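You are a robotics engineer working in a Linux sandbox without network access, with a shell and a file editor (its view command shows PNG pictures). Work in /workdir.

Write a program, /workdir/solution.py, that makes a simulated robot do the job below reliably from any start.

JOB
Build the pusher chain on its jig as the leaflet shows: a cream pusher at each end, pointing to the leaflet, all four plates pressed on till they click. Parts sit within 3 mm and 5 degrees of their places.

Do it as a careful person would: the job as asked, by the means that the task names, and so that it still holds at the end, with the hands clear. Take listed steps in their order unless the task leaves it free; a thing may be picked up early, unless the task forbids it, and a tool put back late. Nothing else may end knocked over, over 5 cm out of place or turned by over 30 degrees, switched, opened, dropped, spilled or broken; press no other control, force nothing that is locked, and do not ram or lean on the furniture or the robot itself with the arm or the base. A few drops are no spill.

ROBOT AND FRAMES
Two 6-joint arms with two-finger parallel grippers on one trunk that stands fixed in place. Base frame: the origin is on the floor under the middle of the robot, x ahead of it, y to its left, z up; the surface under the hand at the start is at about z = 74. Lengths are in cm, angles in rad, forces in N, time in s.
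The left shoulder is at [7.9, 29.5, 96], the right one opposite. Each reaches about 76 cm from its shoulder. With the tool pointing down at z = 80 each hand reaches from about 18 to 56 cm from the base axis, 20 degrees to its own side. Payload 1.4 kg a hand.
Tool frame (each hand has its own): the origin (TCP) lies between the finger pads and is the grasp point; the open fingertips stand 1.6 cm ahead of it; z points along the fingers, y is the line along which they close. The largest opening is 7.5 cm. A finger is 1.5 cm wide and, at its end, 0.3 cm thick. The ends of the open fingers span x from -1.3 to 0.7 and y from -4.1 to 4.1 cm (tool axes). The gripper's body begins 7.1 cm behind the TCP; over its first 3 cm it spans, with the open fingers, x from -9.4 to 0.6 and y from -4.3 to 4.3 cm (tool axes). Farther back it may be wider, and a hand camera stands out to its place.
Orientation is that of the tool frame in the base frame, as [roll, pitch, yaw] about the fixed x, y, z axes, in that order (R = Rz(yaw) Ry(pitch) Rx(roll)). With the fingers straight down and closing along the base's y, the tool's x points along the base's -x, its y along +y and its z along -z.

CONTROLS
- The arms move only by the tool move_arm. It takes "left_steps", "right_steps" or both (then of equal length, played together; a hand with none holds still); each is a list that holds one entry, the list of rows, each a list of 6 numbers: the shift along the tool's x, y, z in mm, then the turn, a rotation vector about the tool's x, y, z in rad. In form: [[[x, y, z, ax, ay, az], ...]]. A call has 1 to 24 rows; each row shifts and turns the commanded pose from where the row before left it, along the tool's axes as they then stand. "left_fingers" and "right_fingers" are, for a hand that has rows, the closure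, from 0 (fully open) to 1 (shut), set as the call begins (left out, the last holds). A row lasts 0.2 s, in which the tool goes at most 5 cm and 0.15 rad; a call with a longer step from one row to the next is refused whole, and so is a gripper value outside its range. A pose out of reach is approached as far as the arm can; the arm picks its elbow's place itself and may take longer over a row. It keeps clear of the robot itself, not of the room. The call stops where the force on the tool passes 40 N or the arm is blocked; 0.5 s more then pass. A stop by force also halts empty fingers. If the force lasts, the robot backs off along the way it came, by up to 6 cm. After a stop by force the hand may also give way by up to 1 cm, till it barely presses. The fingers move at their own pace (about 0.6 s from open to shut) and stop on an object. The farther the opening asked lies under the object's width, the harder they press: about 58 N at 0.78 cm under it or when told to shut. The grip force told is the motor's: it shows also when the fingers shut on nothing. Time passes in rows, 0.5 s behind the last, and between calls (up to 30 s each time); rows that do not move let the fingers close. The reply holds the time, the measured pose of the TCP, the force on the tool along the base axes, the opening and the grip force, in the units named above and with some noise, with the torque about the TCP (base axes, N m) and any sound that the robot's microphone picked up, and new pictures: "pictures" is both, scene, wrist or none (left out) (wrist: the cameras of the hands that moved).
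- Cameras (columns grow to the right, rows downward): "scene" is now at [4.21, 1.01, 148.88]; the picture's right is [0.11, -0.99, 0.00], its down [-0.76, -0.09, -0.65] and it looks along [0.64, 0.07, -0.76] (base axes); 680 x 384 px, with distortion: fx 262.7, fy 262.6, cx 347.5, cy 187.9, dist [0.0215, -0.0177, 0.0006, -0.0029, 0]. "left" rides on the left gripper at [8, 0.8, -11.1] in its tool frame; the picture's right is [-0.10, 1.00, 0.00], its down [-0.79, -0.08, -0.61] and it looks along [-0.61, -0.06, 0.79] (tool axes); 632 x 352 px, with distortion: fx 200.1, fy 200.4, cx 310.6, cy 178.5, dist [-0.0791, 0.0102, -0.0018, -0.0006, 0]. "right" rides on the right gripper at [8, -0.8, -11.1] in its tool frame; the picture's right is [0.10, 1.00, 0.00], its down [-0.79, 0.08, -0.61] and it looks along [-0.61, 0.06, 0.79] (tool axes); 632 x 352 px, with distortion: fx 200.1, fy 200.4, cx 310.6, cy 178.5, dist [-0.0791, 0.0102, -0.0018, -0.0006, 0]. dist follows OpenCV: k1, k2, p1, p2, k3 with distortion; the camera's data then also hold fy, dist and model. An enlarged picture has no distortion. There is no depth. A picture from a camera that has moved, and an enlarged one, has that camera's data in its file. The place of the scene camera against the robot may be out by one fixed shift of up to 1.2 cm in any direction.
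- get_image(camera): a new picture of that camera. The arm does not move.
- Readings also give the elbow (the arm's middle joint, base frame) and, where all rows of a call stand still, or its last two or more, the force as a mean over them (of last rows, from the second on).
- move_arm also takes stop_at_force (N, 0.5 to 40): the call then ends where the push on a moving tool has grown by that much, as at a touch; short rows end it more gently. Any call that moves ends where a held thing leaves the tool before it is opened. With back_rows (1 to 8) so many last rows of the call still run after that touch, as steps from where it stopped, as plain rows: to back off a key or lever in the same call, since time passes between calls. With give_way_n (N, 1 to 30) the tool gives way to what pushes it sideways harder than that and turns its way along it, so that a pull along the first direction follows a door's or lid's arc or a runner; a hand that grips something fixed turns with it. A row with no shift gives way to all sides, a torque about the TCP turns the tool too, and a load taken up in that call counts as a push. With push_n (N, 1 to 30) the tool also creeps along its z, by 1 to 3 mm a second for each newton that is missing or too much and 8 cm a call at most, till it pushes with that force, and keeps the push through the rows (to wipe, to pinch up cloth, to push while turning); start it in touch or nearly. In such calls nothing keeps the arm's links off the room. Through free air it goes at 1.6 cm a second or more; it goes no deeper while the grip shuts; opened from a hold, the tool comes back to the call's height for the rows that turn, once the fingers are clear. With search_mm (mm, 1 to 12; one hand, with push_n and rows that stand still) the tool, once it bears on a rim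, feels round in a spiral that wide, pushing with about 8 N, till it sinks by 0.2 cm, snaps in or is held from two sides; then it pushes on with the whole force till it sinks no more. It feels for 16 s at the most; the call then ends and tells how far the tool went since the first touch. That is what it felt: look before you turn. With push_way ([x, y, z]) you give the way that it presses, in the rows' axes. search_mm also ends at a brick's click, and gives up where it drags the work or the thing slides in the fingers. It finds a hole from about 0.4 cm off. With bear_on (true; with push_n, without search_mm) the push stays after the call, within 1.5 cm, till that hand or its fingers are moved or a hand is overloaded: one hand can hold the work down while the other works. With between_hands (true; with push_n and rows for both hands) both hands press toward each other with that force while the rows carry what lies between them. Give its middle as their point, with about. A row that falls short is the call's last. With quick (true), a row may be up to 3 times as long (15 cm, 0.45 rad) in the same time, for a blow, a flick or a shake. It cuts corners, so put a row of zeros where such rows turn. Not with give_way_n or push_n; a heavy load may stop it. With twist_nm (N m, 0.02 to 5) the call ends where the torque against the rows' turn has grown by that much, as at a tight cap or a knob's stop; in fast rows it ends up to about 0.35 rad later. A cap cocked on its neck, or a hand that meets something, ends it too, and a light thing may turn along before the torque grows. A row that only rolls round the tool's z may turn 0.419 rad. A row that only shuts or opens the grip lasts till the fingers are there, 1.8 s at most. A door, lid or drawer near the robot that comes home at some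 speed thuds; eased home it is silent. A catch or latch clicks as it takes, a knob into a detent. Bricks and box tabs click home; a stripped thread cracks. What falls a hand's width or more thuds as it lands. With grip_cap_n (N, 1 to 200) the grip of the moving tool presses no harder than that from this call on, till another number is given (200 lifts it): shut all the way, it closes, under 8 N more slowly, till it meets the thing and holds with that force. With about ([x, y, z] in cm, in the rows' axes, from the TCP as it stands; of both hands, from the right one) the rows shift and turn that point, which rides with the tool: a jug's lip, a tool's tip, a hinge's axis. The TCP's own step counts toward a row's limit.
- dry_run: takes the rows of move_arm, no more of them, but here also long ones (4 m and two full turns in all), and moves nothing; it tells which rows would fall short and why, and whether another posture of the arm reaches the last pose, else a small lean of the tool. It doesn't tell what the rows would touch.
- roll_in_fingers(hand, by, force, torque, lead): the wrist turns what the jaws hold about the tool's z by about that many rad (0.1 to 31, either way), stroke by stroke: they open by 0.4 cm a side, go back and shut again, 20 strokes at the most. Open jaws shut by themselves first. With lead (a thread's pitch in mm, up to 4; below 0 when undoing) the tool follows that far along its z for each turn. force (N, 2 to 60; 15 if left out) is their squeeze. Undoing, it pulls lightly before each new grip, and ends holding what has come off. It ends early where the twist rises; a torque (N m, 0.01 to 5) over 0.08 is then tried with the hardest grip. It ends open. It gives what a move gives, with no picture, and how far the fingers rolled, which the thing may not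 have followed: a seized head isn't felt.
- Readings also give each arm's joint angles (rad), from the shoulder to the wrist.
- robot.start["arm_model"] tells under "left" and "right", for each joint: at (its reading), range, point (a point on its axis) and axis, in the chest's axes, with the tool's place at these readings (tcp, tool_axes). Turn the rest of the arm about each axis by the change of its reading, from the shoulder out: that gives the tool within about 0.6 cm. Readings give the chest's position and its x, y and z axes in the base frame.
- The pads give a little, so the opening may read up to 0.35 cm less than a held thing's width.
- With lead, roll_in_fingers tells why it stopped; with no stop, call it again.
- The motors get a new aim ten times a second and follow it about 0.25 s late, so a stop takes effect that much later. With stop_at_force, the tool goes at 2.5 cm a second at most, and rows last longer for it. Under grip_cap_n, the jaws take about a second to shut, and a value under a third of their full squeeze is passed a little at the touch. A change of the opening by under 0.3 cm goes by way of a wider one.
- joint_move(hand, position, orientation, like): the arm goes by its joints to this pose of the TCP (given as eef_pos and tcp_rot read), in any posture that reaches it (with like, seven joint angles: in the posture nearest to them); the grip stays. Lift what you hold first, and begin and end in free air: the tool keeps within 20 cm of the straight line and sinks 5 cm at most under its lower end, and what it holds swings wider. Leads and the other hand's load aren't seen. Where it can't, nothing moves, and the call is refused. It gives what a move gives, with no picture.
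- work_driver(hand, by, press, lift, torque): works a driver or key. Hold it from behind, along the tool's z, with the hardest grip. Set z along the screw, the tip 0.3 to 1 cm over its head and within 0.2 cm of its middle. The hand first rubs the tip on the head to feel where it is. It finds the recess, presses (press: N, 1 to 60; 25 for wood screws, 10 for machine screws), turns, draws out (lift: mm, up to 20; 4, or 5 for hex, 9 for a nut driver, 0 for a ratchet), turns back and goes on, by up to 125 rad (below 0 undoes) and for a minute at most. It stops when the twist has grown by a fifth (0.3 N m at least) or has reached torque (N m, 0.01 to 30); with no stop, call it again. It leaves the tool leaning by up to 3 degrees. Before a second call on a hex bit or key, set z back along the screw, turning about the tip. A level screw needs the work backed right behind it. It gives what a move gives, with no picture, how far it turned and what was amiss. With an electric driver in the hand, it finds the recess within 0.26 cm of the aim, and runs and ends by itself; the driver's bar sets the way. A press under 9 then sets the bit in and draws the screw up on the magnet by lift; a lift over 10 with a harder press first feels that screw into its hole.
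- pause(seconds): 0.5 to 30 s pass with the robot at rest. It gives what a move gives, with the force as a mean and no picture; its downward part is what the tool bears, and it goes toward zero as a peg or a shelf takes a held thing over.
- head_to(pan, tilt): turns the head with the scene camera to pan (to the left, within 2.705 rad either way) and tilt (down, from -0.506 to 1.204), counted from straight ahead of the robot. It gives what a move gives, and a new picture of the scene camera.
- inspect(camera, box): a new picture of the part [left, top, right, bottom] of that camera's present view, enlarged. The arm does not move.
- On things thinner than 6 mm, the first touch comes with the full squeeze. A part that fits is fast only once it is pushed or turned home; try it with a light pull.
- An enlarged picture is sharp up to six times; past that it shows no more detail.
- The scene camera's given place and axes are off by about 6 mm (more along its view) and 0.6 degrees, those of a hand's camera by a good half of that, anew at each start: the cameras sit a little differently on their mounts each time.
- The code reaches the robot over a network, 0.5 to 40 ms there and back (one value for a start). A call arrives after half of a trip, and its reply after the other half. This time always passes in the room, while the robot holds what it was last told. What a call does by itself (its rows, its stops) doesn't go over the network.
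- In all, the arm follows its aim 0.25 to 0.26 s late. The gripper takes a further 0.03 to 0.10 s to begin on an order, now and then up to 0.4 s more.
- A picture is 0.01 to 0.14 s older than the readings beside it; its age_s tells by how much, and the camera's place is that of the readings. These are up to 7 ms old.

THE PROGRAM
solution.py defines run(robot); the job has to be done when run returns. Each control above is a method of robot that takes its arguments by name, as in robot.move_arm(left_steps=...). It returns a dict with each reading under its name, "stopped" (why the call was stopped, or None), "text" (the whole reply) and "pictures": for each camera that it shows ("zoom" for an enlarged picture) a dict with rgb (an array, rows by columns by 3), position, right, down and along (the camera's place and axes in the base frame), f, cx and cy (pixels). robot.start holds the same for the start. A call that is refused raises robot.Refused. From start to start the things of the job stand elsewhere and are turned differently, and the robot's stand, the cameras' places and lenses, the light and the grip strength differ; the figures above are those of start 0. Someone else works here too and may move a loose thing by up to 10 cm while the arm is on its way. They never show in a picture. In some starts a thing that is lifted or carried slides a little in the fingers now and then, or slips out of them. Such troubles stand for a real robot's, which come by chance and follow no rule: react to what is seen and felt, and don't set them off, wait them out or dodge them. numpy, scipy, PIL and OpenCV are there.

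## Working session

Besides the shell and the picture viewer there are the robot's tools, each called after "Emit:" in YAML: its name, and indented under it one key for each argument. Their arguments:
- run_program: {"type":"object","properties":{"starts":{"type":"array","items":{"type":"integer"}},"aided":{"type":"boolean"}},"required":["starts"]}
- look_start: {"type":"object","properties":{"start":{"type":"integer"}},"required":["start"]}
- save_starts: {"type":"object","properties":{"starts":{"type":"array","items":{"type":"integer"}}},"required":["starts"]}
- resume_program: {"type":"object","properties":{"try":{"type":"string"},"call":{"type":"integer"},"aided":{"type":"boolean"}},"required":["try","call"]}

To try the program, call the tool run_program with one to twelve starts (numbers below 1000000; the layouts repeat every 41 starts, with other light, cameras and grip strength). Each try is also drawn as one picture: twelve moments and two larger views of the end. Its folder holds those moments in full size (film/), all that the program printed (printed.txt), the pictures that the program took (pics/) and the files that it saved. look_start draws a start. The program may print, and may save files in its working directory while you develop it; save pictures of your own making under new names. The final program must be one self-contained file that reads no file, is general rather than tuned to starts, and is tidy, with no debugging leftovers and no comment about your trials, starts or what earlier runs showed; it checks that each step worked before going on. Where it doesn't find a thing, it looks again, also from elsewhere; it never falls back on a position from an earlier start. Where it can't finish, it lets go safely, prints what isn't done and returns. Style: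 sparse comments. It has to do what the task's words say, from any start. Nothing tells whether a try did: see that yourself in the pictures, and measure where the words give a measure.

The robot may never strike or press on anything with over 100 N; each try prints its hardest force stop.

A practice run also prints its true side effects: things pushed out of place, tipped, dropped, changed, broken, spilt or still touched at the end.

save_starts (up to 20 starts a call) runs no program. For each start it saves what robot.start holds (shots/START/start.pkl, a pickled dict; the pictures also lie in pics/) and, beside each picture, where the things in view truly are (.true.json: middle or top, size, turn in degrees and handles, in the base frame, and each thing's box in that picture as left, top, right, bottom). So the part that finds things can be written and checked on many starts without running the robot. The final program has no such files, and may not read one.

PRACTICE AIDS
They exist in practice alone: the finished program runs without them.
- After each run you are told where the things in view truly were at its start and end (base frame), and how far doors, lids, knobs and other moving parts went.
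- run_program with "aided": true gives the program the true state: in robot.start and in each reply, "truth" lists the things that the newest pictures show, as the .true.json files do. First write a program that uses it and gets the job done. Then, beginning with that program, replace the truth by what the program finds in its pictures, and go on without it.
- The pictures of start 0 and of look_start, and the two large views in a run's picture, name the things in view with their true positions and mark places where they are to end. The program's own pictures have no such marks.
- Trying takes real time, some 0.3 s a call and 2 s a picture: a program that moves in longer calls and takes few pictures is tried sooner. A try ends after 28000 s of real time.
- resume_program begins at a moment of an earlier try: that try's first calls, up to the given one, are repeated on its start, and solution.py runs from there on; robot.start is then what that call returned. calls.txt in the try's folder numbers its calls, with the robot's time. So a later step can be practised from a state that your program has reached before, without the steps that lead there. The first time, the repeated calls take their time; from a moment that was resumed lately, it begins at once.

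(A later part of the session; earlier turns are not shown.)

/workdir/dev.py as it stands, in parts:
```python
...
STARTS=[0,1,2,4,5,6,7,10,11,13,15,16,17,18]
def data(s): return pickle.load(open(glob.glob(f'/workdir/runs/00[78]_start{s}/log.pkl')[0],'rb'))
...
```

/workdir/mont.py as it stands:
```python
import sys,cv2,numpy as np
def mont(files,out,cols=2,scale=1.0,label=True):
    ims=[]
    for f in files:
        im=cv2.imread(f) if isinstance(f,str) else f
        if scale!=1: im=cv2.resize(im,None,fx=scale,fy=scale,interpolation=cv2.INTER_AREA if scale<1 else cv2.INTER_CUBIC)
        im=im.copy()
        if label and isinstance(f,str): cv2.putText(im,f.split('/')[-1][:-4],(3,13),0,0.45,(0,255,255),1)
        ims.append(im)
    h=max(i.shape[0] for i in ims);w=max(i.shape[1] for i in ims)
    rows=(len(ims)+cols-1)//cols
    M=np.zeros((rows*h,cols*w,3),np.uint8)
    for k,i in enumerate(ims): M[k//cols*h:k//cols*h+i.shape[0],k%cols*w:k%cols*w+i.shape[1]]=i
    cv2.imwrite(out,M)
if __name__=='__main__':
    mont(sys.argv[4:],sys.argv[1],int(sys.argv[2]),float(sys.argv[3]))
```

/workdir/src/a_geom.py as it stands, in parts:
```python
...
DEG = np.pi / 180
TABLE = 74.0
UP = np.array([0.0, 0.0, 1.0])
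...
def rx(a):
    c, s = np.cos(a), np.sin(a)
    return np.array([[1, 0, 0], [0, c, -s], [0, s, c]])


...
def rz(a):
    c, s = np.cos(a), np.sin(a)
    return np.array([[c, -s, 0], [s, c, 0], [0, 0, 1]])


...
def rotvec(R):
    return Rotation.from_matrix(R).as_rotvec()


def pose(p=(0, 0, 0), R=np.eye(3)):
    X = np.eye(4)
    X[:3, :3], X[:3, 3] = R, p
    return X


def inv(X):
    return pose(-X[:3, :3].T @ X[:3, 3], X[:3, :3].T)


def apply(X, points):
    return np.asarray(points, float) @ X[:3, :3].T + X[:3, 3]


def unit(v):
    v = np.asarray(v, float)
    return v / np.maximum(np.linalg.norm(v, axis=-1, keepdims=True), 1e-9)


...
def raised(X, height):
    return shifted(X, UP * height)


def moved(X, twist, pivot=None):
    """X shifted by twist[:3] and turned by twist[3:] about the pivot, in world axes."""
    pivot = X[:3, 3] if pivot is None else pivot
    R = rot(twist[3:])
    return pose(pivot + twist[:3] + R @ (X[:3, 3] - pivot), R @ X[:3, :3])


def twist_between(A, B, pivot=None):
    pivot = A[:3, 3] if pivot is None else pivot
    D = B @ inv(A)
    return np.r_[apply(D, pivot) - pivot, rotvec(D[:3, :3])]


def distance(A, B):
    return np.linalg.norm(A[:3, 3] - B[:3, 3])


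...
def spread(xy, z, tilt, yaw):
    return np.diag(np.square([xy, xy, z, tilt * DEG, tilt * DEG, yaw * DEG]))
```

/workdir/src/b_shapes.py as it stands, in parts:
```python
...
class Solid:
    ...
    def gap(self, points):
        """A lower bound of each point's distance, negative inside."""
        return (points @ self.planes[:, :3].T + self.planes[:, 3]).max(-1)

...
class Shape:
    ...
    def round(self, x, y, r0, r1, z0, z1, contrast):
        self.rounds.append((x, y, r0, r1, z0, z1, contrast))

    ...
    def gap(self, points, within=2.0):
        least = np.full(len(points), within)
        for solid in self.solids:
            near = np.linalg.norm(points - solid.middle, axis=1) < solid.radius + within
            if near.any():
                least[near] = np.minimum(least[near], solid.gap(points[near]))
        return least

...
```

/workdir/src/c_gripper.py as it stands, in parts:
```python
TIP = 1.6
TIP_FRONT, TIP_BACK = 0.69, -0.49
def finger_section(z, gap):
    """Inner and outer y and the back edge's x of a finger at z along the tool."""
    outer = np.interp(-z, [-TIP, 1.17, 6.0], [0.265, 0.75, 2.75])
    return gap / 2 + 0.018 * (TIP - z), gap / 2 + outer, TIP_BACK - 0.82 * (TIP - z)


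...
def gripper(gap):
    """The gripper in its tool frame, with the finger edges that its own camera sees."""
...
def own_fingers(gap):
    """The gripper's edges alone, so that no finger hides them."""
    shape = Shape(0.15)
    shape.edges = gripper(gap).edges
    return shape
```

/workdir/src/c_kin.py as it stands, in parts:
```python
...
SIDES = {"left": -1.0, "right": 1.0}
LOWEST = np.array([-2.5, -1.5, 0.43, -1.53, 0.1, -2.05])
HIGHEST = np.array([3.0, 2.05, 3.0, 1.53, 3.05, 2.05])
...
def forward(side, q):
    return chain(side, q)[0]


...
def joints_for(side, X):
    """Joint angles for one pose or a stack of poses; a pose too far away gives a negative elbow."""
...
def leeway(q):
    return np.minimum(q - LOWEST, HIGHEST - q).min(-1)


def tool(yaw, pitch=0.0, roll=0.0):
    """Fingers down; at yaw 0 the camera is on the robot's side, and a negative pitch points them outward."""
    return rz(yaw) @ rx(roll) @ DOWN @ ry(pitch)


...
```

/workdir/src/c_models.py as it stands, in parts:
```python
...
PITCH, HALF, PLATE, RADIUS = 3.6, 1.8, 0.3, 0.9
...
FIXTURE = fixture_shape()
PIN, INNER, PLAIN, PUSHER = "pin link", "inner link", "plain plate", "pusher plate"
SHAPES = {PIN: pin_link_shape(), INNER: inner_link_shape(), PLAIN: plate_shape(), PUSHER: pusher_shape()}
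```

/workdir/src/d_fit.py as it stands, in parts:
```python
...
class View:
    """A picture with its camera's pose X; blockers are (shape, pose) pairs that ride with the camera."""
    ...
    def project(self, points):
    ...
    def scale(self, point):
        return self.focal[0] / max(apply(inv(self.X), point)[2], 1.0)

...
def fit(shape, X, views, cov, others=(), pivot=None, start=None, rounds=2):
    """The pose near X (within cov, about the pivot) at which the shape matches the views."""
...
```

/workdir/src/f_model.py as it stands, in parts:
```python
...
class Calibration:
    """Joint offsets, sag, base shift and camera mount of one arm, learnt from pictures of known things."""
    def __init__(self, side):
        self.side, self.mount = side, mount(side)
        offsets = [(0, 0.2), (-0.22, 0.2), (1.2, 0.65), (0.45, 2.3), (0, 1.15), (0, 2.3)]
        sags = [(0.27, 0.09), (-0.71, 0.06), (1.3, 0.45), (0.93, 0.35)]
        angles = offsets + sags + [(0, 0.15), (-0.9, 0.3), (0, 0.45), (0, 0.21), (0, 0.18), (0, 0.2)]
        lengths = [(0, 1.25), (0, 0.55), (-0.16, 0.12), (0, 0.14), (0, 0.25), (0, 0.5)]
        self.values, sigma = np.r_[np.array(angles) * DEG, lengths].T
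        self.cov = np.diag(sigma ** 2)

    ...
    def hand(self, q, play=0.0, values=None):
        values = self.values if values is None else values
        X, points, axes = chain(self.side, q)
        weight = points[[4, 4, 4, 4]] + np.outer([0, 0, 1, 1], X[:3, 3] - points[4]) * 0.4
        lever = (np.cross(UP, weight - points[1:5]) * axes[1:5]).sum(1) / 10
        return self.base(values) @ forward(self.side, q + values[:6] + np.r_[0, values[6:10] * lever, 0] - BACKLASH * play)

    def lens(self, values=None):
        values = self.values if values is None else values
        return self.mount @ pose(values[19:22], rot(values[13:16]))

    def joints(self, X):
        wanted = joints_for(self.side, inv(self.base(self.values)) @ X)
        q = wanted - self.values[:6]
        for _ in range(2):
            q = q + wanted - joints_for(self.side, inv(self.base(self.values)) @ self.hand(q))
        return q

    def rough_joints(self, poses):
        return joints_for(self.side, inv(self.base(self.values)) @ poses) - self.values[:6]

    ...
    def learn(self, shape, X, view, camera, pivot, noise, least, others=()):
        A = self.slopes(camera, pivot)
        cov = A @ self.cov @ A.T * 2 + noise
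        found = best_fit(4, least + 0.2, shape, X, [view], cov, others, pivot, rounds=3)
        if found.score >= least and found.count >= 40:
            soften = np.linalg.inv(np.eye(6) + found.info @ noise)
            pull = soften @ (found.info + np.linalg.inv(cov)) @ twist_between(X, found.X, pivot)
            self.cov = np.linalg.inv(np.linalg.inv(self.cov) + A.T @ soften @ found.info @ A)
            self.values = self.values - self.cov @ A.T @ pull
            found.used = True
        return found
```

```bash
cd /workdir && python - <<'EOF'
s=open('src/f_model.py').read()
s=s.replace("(-0.22, 0.2), (1.2, 0.65), (0.45, 2.3)","(-0.12, 0.15), (1.0, 0.65), (0.33, 2.3)").replace("[(0.27, 0.09), (-0.71, 0.06), (1.3, 0.45), (0.93, 0.35)]","[(0.24, 0.09), (-0.58, 0.06), (1.26, 0.45), (1.0, 0.25)]").replace("(-0.16, 0.12)","(-0.08, 0.12)")
s=s.replace("""        if found.score >= least and found.count >= 40:
            soften = np.linalg.inv(np.eye(6) + found.info @ noise)
            pull = soften @ (found.info + np.linalg.inv(cov)) @ twist_between(X, found.X, pivot)
            self.cov = np.linalg.inv(np.linalg.inv(self.cov) + A.T @ soften @ found.info @ A)
            self.values = self.values - self.cov @ A.T @ pull
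            found.used = True
        return found
""","""        miss = twist_between(X, found.X, pivot)
        print("learn", self.side, round(found.score, 2), found.count, miss, miss @ np.linalg.solve(cov, miss))  #DBG
        if found.score < least or found.count < 40 or miss @ np.linalg.solve(cov, miss) > 40:
            return False
        soften = np.linalg.inv(np.eye(6) + found.info @ noise)
        self.cov = np.linalg.inv(np.linalg.inv(self.cov) + A.T @ soften @ found.info @ A)
        self.values = self.values - self.cov @ A.T @ soften @ (found.info + np.linalg.inv(cov)) @ miss
        return True
""")
open('src/f_model.py','w').write(s)
EOF
cat > t4.py <<'EOF'
exec(open('dev.py').read())
import io,contextlib
cal=pickle.load(open('cal.pkl','rb'))
for s in STARTS:
  log=data(s)['log']
  for side in SIDES:
    out=[]
    for rep in range(2):
        K=Calibration(side);buf=io.StringIO()
        with contextlib.redirect_stdout(buf):
          for e in [e for e in log if e['side']==side and e['tag']=='finger'][::-1]:
            V=View(e['zoom']);V.X=K.lens();ok=K.learn(own_fingers(round(e['r'][side+'_finger_gap'],2)),np.eye(4),V,K.lens,np.zeros(3),spread(.03,.03,.15,.15),.5)
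        out.append((' '.join(l.split()[2] for l in buf.getvalue().splitlines()),K.values[19:].round(2)))
    print(s,side[0],*out,np.sqrt(np.diag(K.cov))[19:].round(2),np.degrees(K.values[13:16]).round(2))
EOF
time python t4.py
```

```text
0 l ('0.87 0.88', array([ 0.07, -0.5 , -0.04])) ('0.87 0.88', array([ 0.07, -0.5 , -0.04])) [0.04 0.04 0.03] [0.34 0.01 0.15]
0 r ('0.86 0.85', array([-0.31, -0.21,  0.35])) ('0.86 0.85', array([-0.31, -0.21,  0.35])) [0.04 0.03 0.03] [ 0.32  0.11 -0.12]
1 l ('0.85 0.85', array([-0.19,  0.17,  0.48])) ('0.85 0.85', array([-0.19,  0.17,  0.48])) [0.04 0.03 0.03] [ 0.23 -0.24  0.02]
1 r ('0.88 0.89', array([-0.08,  0.13,  0.48])) ('0.88 0.89', array([-0.08,  0.13,  0.48])) [0.04 0.03 0.03] [0.52 0.05 0.  ]
2 l ('0.86 0.87', array([-0.05,  0.  ,  0.38])) ('0.86 0.87', array([-0.05,  0.  ,  0.38])) [0.04 0.03 0.03] [ 0.21 -0.16 -0.13]
2 r ('0.87 0.88', array([0.19, 0.15, 0.64])) ('0.87 0.88', array([0.19, 0.15, 0.64])) [0.04 0.03 0.03] [ 0.17  0.14 -0.19]
4 l ('0.88 0.88', array([-0.22,  0.15,  0.57])) ('0.88 0.88', array([-0.22,  0.15,  0.57])) [0.04 0.03 0.03] [ 0.28  0.02 -0.2 ]
4 r ('0.86 0.89', array([ 0.03, -0.08, -0.1 ])) ('0.86 0.89', array([ 0.03, -0.08, -0.1 ])) [0.04 0.03 0.03] [0.37 0.01 0.22]
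5 l ('0.85 0.84', array([-0.14,  0.1 ,  0.56])) ('0.85 0.84', array([-0.14,  0.1 ,  0.56])) [0.04 0.03 0.03] [0.3  0.03 0.04]
5 r ('0.87 0.91', array([-0.19,  0.21, -0.26])) ('0.87 0.91', array([-0.19,  0.21, -0.26])) [0.04 0.03 0.03] [-0.02  0.09 -0.13]
6 l ('0.88 0.9', array([-0.27,  0.01, -0.18])) ('0.88 0.9', array([-0.27,  0.01, -0.18])) [0.04 0.03 0.03] [ 0.33 -0.17  0.17]
6 r ('0.87 0.92', array([ 0.04, -0.05, -0.73])) ('0.87 0.92', array([ 0.04, -0.05, -0.73])) [0.04 0.04 0.03] [ 0.52  0.04 -0.16]
7 l ('0.89 0.91', array([-0.01, -0.12, -0.76])) ('0.89 0.91', array([-0.01, -0.12, -0.76])) [0.04 0.04 0.03] [ 0.23 -0.07 -0.18]
7 r ('0.82 0.85', array([-0.11,  0.01,  0.34])) ('0.82 0.85', array([-0.11,  0.01,  0.34])) [0.04 0.03 0.03] [ 0.46 -0.1  -0.05]
10 l ('0.87 0.88', array([-0.13,  0.2 ,  0.28])) ('0.87 0.88', array([-0.13,  0.2 ,  0.28])) [0.04 0.03 0.03] [-0.07  0.01  0.06]
10 r ('0.84 0.92', array([ 0.17, -0.05, -0.26])) ('0.84 0.92', array([ 0.17, -0.05, -0.26])) [0.04 0.03 0.03] [ 0.45 -0.06  0.02]
11 l ('0.87 0.87', array([ 0.05,  0.1 , -0.76])) ('0.87 0.87', array([ 0.05,  0.1 , -0.76])) [0.04 0.04 0.03] [0.35 0.08 0.01]
11 r ('0.87 0.86', array([0.22, 0.37, 0.24])) ('0.87 0.86', array([0.22, 0.37, 0.24])) [0.04 0.03 0.03] [0.04 0.03 0.1 ]
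13 l ('0.89 0.9', array([ 0.04, -0.4 , -0.62])) ('0.89 0.9', array([ 0.04, -0.4 , -0.62])) [0.04 0.04 0.03] [0.14 0.01 0.  ]
13 r ('0.87 0.9', array([-0.09,  0.15,  0.42])) ('0.87 0.9', array([-0.09,  0.15,  0.42])) [0.04 0.03 0.03] [ 0.32 -0.12 -0.01]
15 l ('0.87 0.9', array([-0.04, -0.2 ,  0.17])) ('0.87 0.9', array([-0.04, -0.2 ,  0.17])) [0.04 0.03 0.03] [ 0.26 -0.22 -0.22]
15 r ('0.85 0.91', array([ 0.06,  0.38, -0.29])) ('0.85 0.91', array([ 0.06,  0.38, -0.29])) [0.04 0.03 0.03] [0.1  0.07 0.01]
16 l ('0.86 0.84', array([0.  , 0.24, 0.04])) ('0.86 0.84', array([0.  , 0.24, 0.04])) [0.04 0.03 0.03] [ 0.29 -0.05 -0.18]
16 r ('0.86 0.91', array([ 0.1 ,  0.37, -0.47])) ('0.86 0.91', array([ 0.1 ,  0.37, -0.47])) [0.04 0.03 0.03] [0.21 0.03 0.02]
17 l ('0.87 0.85', array([-0.03,  0.19, -0.53])) ('0.87 0.85', array([-0.03,  0.19, -0.53])) [0.04 0.04 0.03] [0.34 0.02 0.11]
17 r ('0.85 0.84', array([-0.06,  0.12, -0.03])) ('0.85 0.84', array([-0.06,  0.12, -0.03])) [0.04 0.03 0.03] [ 0.24  0.1  -0.14]
18 l ('0.88 0.89', array([-0.14, -0.15,  0.23])) ('0.88 0.89', array([-0.14, -0.15,  0.23])) [0.04 0.03 0.03] [ 0.05 -0.3   0.02]
18 r ('0.9 0.9', array([ 0.12,  0.05, -0.22])) ('0.9 0.9', array([ 0.12,  0.05, -0.22])) [0.04 0.03 0.03] [0.04 0.1  0.18]
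real	0m3.794s
user	0m3.692s
sys	0m0.292s
```

```bash
cd /workdir && cat > src/g_terrain.py <<'EOF'


# ---------------------------------------------------------------- heights over the table

CELL, CORNER, CELLS = 0.1, np.array([5.0, -70.0]), np.array([850, 1400])


class Terrain:
    """The height of the highest thing over each cell of the table."""

    def __init__(self, heights, things=()):
        self.heights, self.grown = heights.copy(), {}
        for shape, X in things:
            for solid in shape.solids:
                self.stamp(solid, X)

    def stamp(self, solid, X):
        corners = apply(X, solid.points)[:, :2]
        low, high = self.cells(corners.min(0)), self.cells(corners.max(0)) + 1
        x, y = np.meshgrid(*(CORNER[i] + np.arange(low[i], high[i]) * CELL for i in (0, 1)), indexing="ij")
        planes = solid.planes @ inv(X)
        lean = np.where(np.abs(planes[:, 2]) < 1e-6, 1e-6, planes[:, 2])
        z = -(x[..., None] * planes[:, 0] + y[..., None] * planes[:, 1] + planes[:, 3]) / lean
        top, bottom = z[..., lean > 0].min(2), z[..., lean < 0].max(2)
        patch = self.heights[low[0]:high[0], low[1]:high[1]]
        patch[top >= bottom] = np.maximum(patch, top)[top >= bottom]

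    @staticmethod
    def cells(points):
        return np.rint((points[..., :2] - CORNER) / CELL).astype(int).clip(0, CELLS - 1)

    def under(self, points, grow=0.0):
        """The highest height within grow of each point; the lowest for a negative grow."""
        if grow not in self.grown:
            size = 2 * round(abs(grow) / CELL) + 1
            kernel = cv2.getStructuringElement(cv2.MORPH_ELLIPSE if size < 22 else cv2.MORPH_RECT, (size, size))
            self.grown[grow] = (cv2.dilate if grow > 0 else cv2.erode)(self.heights, kernel)
        at = self.cells(points)
        return self.grown[grow][at[..., 0], at[..., 1]]

    def depth(self, poses, points, grow):
        """How far the points, riding on each of the poses, reach into the terrain."""
        world = points @ poses[..., :3, :3].swapaxes(-1, -2) + poses[..., None, :3, 3]
        return (self.under(world, grow) - world[..., 2]).max(-1)


@functools.cache
def finger_points(gap):
    points = []
    for z in np.r_[np.arange(TIP, -2.7, -0.3), np.arange(-3.2, -7.2, -0.6)]:
        inner, outer, back = finger_section(z, gap)
        across = np.linspace(back, TIP_FRONT, int((TIP_FRONT - back) / 0.5) + 2 if z > -3 else 2)
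        points += [(x, outer, z) for x in across] + [(x, inner, z) for x in (across if z == TIP else across[[0, -1]])]
    return np.r_[points, np.multiply(points, (1, -1, 1))]


BULK = np.array([*itertools.product(np.linspace(-9.4, 0.8, 7), np.linspace(-4.4, 4.4, 7), [-7.1]),
                 *itertools.product((7.4, 10.4), (-2.3, 0, 2.3), (-10.8, -13.6)),
                 *itertools.product((-9.4, -4.4, 1.0, 4.0), (-5.0, 0, 5.0), (-11.0, -16.0, -22.0))])


@functools.cache
def surface_points(kind):
    """Points along the edges of a part's bodies."""
    points = []
    for solid in SHAPES[kind].solids:
        for ring in np.split(solid.points, 2):
            closed = np.r_[ring, ring[:1]]
            run = np.r_[0, np.linalg.norm(np.diff(closed, axis=0), axis=1).cumsum()]
            points.append(np.stack([np.interp(np.arange(0, run[-1], 0.45), run, c) for c in closed.T], 1))
    return np.concatenate(points)
EOF
cat > src/h_arm.py <<'EOF'


# ---------------------------------------------------------------- driving an arm

OPEN = 7.5
DEAD_BAND = np.array([0.0052, 0.011, 0.003, 0.002, 0.003, 0.003])


class Setback(Exception):
    """A step did not work out."""


class Arm:
    """One arm. T is where its tool truly is, goal where it should be; the command leads the goal by lead."""

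    def __init__(self, robot, side):
        self.robot, self.side, self.cal = robot, side, Calibration(side)
        self.frame = View(robot.start["pictures"][side])
        self.q, self.play, self.drag, self.lead = np.zeros((4, 6))
        self.note(robot.start)
        self.play, self.aim = np.zeros(6), self.q
        self.goal, self.parked = self.T, False

    @property
    def T(self):
        return self.cal.hand(self.q, self.play)

    def note(self, reply):
        angles = Rotation.from_euler("xyz", reply[self.side + "_tcp_rot"]).as_matrix()
        q = joints_for(self.side, pose(reply[self.side + "_eef_pos"], angles))
        self.play = np.clip(self.play + (q - self.q) / np.maximum(BACKLASH, 1e-3), -1, 1)
        self.q, self.gap, self.text = q, reply[self.side + "_finger_gap"], reply["text"]
        self.force = np.array(reply.get(self.side + "_mean force", reply[self.side + "_wrist_force"]))
        self.reply = reply  #DBG

    def send(self, aims, still=0, opening=None):
        """Plays the commanded joint angles as rows; a stop raises Setback."""
        rows, before, last = [], self.q - BACKLASH * self.play, self.aim
        for aim in aims:
            step = inv(forward(self.side, last)) @ forward(self.side, aim)
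            pieces = int(max(np.linalg.norm(step[:3, 3]) / 4.0, np.linalg.norm(rotvec(step[:3, :3])) / 0.12)) + 1
            poses = [forward(self.side, q) for q in np.linspace(last, aim, pieces + 1)]
            for A, B in zip(poses, poses[1:]):
                step = inv(A) @ B
                rows.append([*map(float, step[:3, 3] * 10), *map(float, rotvec(step[:3, :3]))])
            last = aim
        rows += [[0.0] * 6] * still
        fingers = {} if opening is None else {self.side + "_fingers": float(np.clip(1 - opening / OPEN, 0, 1))}
        self.parked, self.heard = False, ""
        for i in range(0, len(rows), 24):
            reply = self.robot.move_arm(**{self.side + "_steps": [rows[i:i + 24]]}, **fingers)
            self.note(reply)
            self.heard += reply["text"]
            if reply["stopped"] or "out of reach" in reply["text"] or "would meet" in reply["text"]:
                self.aim, self.goal, self.lead, self.drag = self.q, self.T, np.zeros(6), np.zeros(6)
                print(reply["text"])  #DBG
                raise Setback(f"the {self.side} arm fell short: {reply['stopped'] or 'out of reach'}")
        went = self.q - BACKLASH * self.play - before
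        self.drag = np.where(np.abs(went) > 0.006, np.sign(went), self.drag + (last - self.aim - went) / DEAD_BAND).clip(-1, 1)
        self.aim = last

    def follow(self, path, still=0, opening=None):
        """Moves along joint angles, taking up the dead band of each joint that turns back."""
        aims, last, drag = [], self.aim, self.drag
        for q in path:
            step = q + self.lead - last
            way = np.sign(step) * (np.abs(step) > 0.0012)
            self.lead = self.lead + way * np.maximum(0.7 - way * drag, 0) * DEAD_BAND
            drag = (drag + (q + self.lead - last) / DEAD_BAND).clip(-1, 1)
            last = q + self.lead
            aims.append(last)
        self.send(aims, still, opening)

    def glide(self, goal, pace=1.5, still=0, opening=None):
        """A straight line to the goal, at so many cm a row."""
        start, twist = self.goal, twist_between(self.goal, goal)
        n = int(max(np.linalg.norm(twist[:3]) / pace, np.linalg.norm(twist[3:]) / 0.08)) + 1
        path = [self.cal.joints(moved(start, twist * (k + 1) / n)) for k in range(n)]
        if leeway(np.array(path)).min() < -0.01:
            raise Setback(f"the {self.side} arm cannot reach that")
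        self.goal = goal
        self.follow(path, still, opening)

    def servo(self, across=0.05, height=0.15, turn=0.6 * DEG, tries=8):
        """Works the tool toward its goal; a height of None leaves the height alone."""
        for _ in range(tries):
            miss = twist_between(self.T, self.goal)
            if height is None:
                miss[2] = 0
            over = np.r_[[np.linalg.norm(miss[:2]) > across] * 2, abs(miss[2]) > (height or 1), np.abs(miss[3:]) > turn]
            if not over.any():
                break
            step = (miss * np.where(over, 0.75, 0.25)).clip(-1, 1)
            self.lead = self.lead + self.cal.joints(moved(self.goal, step)) - self.cal.joints(self.goal)
            self.follow([self.cal.joints(self.goal)])
        print("   servo", _, twist_between(self.T, self.goal) * [10, 10, 10, 57, 57, 57])  #DBG

    def fingers(self, opening):
        self.send([], 4, opening)

    def route(self, goal, terrain, load):
        """Joint angles from here to the goal, no higher over the terrain than is needed."""
        start = self.goal
        ends = self.cal.joints(start), self.cal.joints(goal)
        n = int(max(distance(start, goal) / 2.0, np.abs(ends[1] - ends[0]).max() / 0.06)) + 2
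        poses = np.array([self.cal.hand(q) for q in np.linspace(*ends, n + 1)])
        poses[:, 2, 3] = np.linspace(start[2, 3], goal[2, 3], n + 1)
        lift = np.maximum(terrain.depth(poses, np.r_[finger_points(round(self.gap, 1)), load], 1.5) + 1.3,
                          terrain.depth(poses, BULK, 2.0) + 1.5).clip(0)
        apart = np.abs(np.arange(n + 1) - np.arange(n + 1)[:, None])
        lift = (lift - np.maximum(apart - 1, 0) * 0.8).max(1)
        lifted = [raised(X, h) for X, h in zip(poses, lift)]
        rise = [raised(start, h) for h in np.arange(1.5, lift[0], 1.5)]
        fall = [raised(goal, h) for h in np.arange(0, lift[-1], 1.5)][::-1]
        return np.array([self.cal.joints(X) for X in rise + lifted + fall]).clip(LOWEST + 0.02, HIGHEST - 0.02)

    def travel(self, goal, terrain, load=np.zeros((0, 3)), opening=None):
        path = self.route(goal, terrain, load)
        self.goal, self.lead = goal, self.drag * DEAD_BAND
        self.follow(path, 1, opening)
        if np.abs(self.aim - self.q).max() > 0.045:
            self.aim = self.q + self.drag * DEAD_BAND
            self.lead = self.aim - self.cal.joints(goal)

    def camera(self, values=None):
        return self.cal.hand(self.q, self.play, values) @ self.cal.lens(values)

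    def look(self, point=None, half=None):
        """A picture: the whole view, or so many cm to either side of a point."""
        if point is None:
            picture = self.robot.get_image(camera=self.side)["pictures"][self.side]
        else:
            self.frame.X = self.camera()
            wide = min(half * self.frame.scale(point) / self.frame.size[0], 0.5) * self.frame.size
            middle = self.frame.project(point)[0].clip(wide, self.frame.size - wide)
            box = [int(v) for v in (*(middle - wide), *(middle + wide))]
            picture = self.robot.inspect(camera=self.side, box=box)["pictures"]["zoom"]
        view = View(picture, self.camera())
        view.blockers = [(gripper(round(self.gap, 1)), inv(self.cal.lens()))]
        return view
EOF
cat > src/i_grasp.py <<'EOF'


# ---------------------------------------------------------------- choosing grasps

PITCHES = np.arange(-45, 31, 7.5) * DEG
SLACK = 1.0
MIDDLE = {PIN: (0, 0, 0.8), INNER: (0, 0, 0.9), PLAIN: (0, 0, 0.15), PUSHER: (0, 1.1, 0.4)}


def hold(point, closing, pitch, depth):
    """The tool's pose whose pads are centred on the point, with the fingertips' lowest corner at the depth."""
    R = tool(closing, pitch)
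    levels = np.linspace(TIP, -2, 73)
    edges = [np.c_[x, 0 * levels, levels] @ R.T for x in (finger_section(levels, 0)[2], 0 * levels + TIP_FRONT)]
    lowest = min(e[0, 2] for e in edges)
    tip = np.linspace(edges[0][0], edges[1][0], 25)
    sides = [np.r_[tip[::way], e] if e[0, 2] > lowest + 1e-6 else e for e, way in zip(edges, (-1, 1))]
    middle = np.mean([[np.interp(lowest + point[2] - depth, s[:, 2], s[:, i]) for i in (0, 1)] for s in sides], 0)
    return pose([point[0] - middle[0], point[1] - middle[1], depth - lowest], R)


class Grasps:
    """Tool poses G in a part's frame, each with the width it holds and its risk."""

    def __init__(self, G, width, risk):
        self.G, self.width, self.risk = np.array(G), np.array(width), np.array(risk)

    def __getitem__(self, chosen):
        return Grasps(self.G[chosen], self.width[chosen], self.risk[chosen])


@functools.cache
def grasps_of(kind):
    along, across = 90 * DEG, 0.0
    ways = {
        PIN: [((0, 0, 1.3), along, 0.65, 4.38, 0)]
        + [((x, 0, 1.3), a * DEG, 0.65, 0.78, 0.9) for x in (-HALF, HALF) for a in range(0, 180, 20)],
        INNER: [((0, 0, 1.4), across, 0.45, 1.8, 0), ((0, 0, 1.4), along, 0.55, 5.4, 0.4)],
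        PLAIN: [((x, 0, max(d, -0.05) + 0.17), closing, d, width, risk + 0.3 * abs(x) + extra)
                for x, closing, width, risk in ((0, across, 1.8, 0), (-1, across, 1.8, 0), (1, across, 1.8, 0), (0, along, 5.4, 0.8))
                for d, extra in ((-0.15, 0), (0, 0.15), (0.1, 1.5))],
        PUSHER: [((0, y, 0.9), along, 0.48, 1.2, 0.2 * abs(y - 1.9)) for y in (0.6, 1.9, 3.2, 4.5)],
    }[kind]
    found = []
    for (point, closing, depth, width, risk), pitch, turn in itertools.product(ways, PITCHES, (0, np.pi)):
        G = hold(point, closing + turn, pitch, depth)
        if SHAPES[kind].gap(apply(G, finger_points(width + SLACK))).min() > 0.12:
            lean = (pitch / (30 * DEG)) ** 2 * (0.7 if pitch < 0 else 0.3) * (1.7 if kind == PLAIN else 1)
            found.append((G, width, risk + lean))
    return Grasps(*zip(*found))


def reach_cost(arm, poses):
    """Rises as the poses, or those 5 cm above them, come near the arm's limits or the trunk."""
    above = poses.copy()
    above[..., 2, 3] += 5
    q = np.stack([arm.cal.rough_joints(poses), arm.cal.rough_joints(above)])
    room = np.minimum(leeway(q), (q[..., 2] - 0.58) * 0.6).min(0)
    outer = np.array([[9, 0, -12, 1], [-4.4, 0, -17, 1], [-4.4, 0, -24, 1]]) @ poses[..., :2, :].swapaxes(-1, -2)
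    trunk = np.linalg.norm(outer, axis=-1).min(-1)
    cost = 0.8 * (1 - room / 0.25).clip(0) ** 2 + 0.1 * (22 - trunk).clip(0)
    return np.where((room > 0.05) & (trunk > 14), cost, np.inf)


def room_cost(terrain, poses, widths):
    """Rises as the open fingers come near anything; infinite where the hand does not fit."""
    cost = np.where(terrain.depth(poses, BULK, 1.0) > -0.7, np.inf, 0.0)
    for width in np.unique(widths):
        these = np.flatnonzero((widths == width) & np.isfinite(cost))
        shut = terrain.depth(poses[these], finger_points(width), 0.1)
        depths = [terrain.depth(poses[these], finger_points(width + SLACK), grow) for grow in (0.1, 0.3, 0.5)]
        cost[these] += np.where((shut > 0.09) | (depths[0] > 0.22), np.inf, 0)
        cost[these] += 6 * (depths[0] - 0.07).clip(0) + 1.2 * (depths[1] > 0.2) + 0.3 * (depths[2] > 0.2)
    return cost


def grasp_costs(arm, grasps, X, terrain):
    poses = X @ grasps.G
    cost = reach_cost(arm, poses)
    able = np.flatnonzero(np.isfinite(cost))
    cost[able] += room_cost(terrain, poses[able], grasps.width[able])
    return cost


def backward(T):
    """The way out of a grasp: as near to straight up as the pads allow."""
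    return unit(UP - T[:3, 1] * T[2, 1])
EOF
cat > t4.py <<'EOF'
exec(open('dev.py').read())
for k in COUNT:
    g=grasps_of(k);print(k,len(g.G),len(surface_points(k)))
print(len(finger_points(2.8)),len(BULK))
for p in (-30,-7.5,0,7.5,30):
    G=hold((0,0,.15),0,p*DEG,0);print(p,G[:3,3],apply(G,[[TIP_BACK,0,TIP],[TIP_FRONT,0,TIP]]).ravel())
t=time.time();T=Terrain(np.full(CELLS,TABLE,np.float32),[(FIXTURE,pose([50,0,74],rz(-np.pi/2)))]+[(SHAPES[k],pose([30,i*8,75],rz(.4)@rx(.3))) for i,k in enumerate(COUNT)]);print(time.time()-t)
for g in (.1,.3,.5,1.,1.5,2.):t=time.time();T.under(np.zeros(3),g);print(g,time.time()-t)
cv2.imwrite('tmp/a.png',((T.heights[200:560,450:1000]-74)*60).astype(np.uint8)[::-1,::-1])
EOF
python t4.py
```

```text
inner link 44 164
pusher plate 88 168
pin link 410 98
plain plate 264 58
338 97
-30 [-0.289  0.     1.731] [ 0.935  0.     0.59  -0.087  0.     0.   ]
-7.5 [-0.085  0.     1.676] [ 0.61   0.     0.154 -0.56   0.     0.   ]
0 [0.039 0.    1.6  ] [ 0.528  0.     0.    -0.651  0.     0.   ]
7.5 [0.213 0.    1.65 ] [ 0.49   0.     0.    -0.68   0.     0.154]
30 [0.307 0.    1.631] [-0.069  0.     0.    -1.091  0.     0.59 ]
0.023288488388061523
0.1 0.0018985271453857422
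0.3 0.005139827728271484
0.5 0.010037899017333984
1.0 0.03139805793762207
1.5 0.00904703140258789
2.0 0.009365558624267578
```

```bash
cd /workdir; ls; wc -l src/*.py; cat build.py; cat dev.py
```

```text
build.py
bundle.py
cal.pkl
calp.pkl
dev.py
e1.py
e2.py
e3.py
e4.py
e5.py
exp_base.py
exp_lib.py
fake.py
geo.py
jigs.pkl
kin.py
lin.pkl
mont.py
pics
runs
shots
solution.py
src
start0
survey.py
t1.py
t2.py
t3.py
t4.py
t5.py
t6.py
t7.py
t8.py
t9.py
tmp
xlib.py
   96 src/a_geom.py
  128 src/b_shapes.py
   40 src/c_gripper.py
   71 src/c_kin.py
   98 src/c_models.py
  164 src/d_fit.py
   58 src/e_detect.py
   61 src/f_model.py
   71 src/g_terrain.py
  140 src/h_arm.py
   87 src/i_grasp.py
 1014 total
"""build.py final | build.py exp.py [more.py]: concatenates src/*.py (+ experiment files) into solution.py"""
import sys,glob
out=''.join(open(f).read() for f in sorted(glob.glob('/workdir/src/*.py')))
if sys.argv[1:]==['final']:
    out=''.join(l for l in out.splitlines(True) if '#DBG' not in l)
else:
    out+='\nimport pickle,time\nnp.set_printoptions(precision=3,suppress=True,linewidth=220)\n'+''.join('\n'+open(f).read() for f in sys.argv[1:])
open('/workdir/solution.py','w').write(out);compile(out,'solution.py','exec');print(len(out.splitlines()),'lines')
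import pickle,glob,time,sys,os
for f in sorted(glob.glob('/workdir/src/*.py')):
    exec(compile(open(f).read(),f,'exec'))
from mont import mont
np.set_printoptions(precision=3,suppress=True,linewidth=200)
STARTS=[0,1,2,4,5,6,7,10,11,13,15,16,17,18]
def data(s): return pickle.load(open(glob.glob(f'/workdir/runs/00[78]_start{s}/log.pkl')[0],'rb'))
def draw(view,items,k=1,im=None,others=()):
    if im is None: im=cv2.resize(view.rgb[:,:,::-1],None,fx=k,fy=k,interpolation=cv2.INTER_CUBIC)
    for shape,X,*col in items:
        rows=shape.visible(apply(inv(X),view.X[:3,3]));P=apply(X,rows[:,:3]);P=P[view.shows(P,others)]
        for u in view.project(P): cv2.circle(im,tuple(np.rint(((u+.5)*k-.5)*8).astype(int)),6,col[0] if col else (0,0,255),-1,cv2.LINE_AA,3)
    return im
def crop(im,view,c,half,k=1,size=300):
    u=(view.project(c)[0]+.5)*k-.5;h=half*view.scale(c)*k
    return cv2.warpAffine(im,np.array([[size/2/h,0,size/2-u[0]*size/2/h],[0,size/2/h,size/2-u[1]*size/2/h]]),(size,size),flags=cv2.INTER_LINEAR)
def text(im,s,y=14): cv2.putText(im,s,(3,y),0,.45,(0,0,0),3);cv2.putText(im,s,(3,y),0,.45,(0,255,255),1);return im
MOUNT={s:mount(s) for s in SIDES}
def toolpose(e):
    r=e['r'];s=e['side'];return pose(r[s+'_eef_pos'],Rotation.from_euler('xyz',r[s+'_tcp_rot']).as_matrix())
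def qof(e): return np.delete(np.array(e['r'][e['side']+'_joint angles']),2)
def handview(e,key='pic'):
    V=View(e[key]);gap=round(e['r'][e['side']+'_finger_gap'],1);V.blockers=[(gripper(gap),inv(MOUNT[e['side']]))];return V
def truepose(t):
    off={'pin link':[0,0,1.4],'inner link':[0,0,.9],'plain plate':[0,0,.15],'pusher plate':[0,2.8,.65]}[t['name']];R=rz(t['yaw']*DEG)
    return pose(np.array(t['centre'])-R@off,R)
JIGS=pickle.load(open('/workdir/jigs.pkl','rb'))
```

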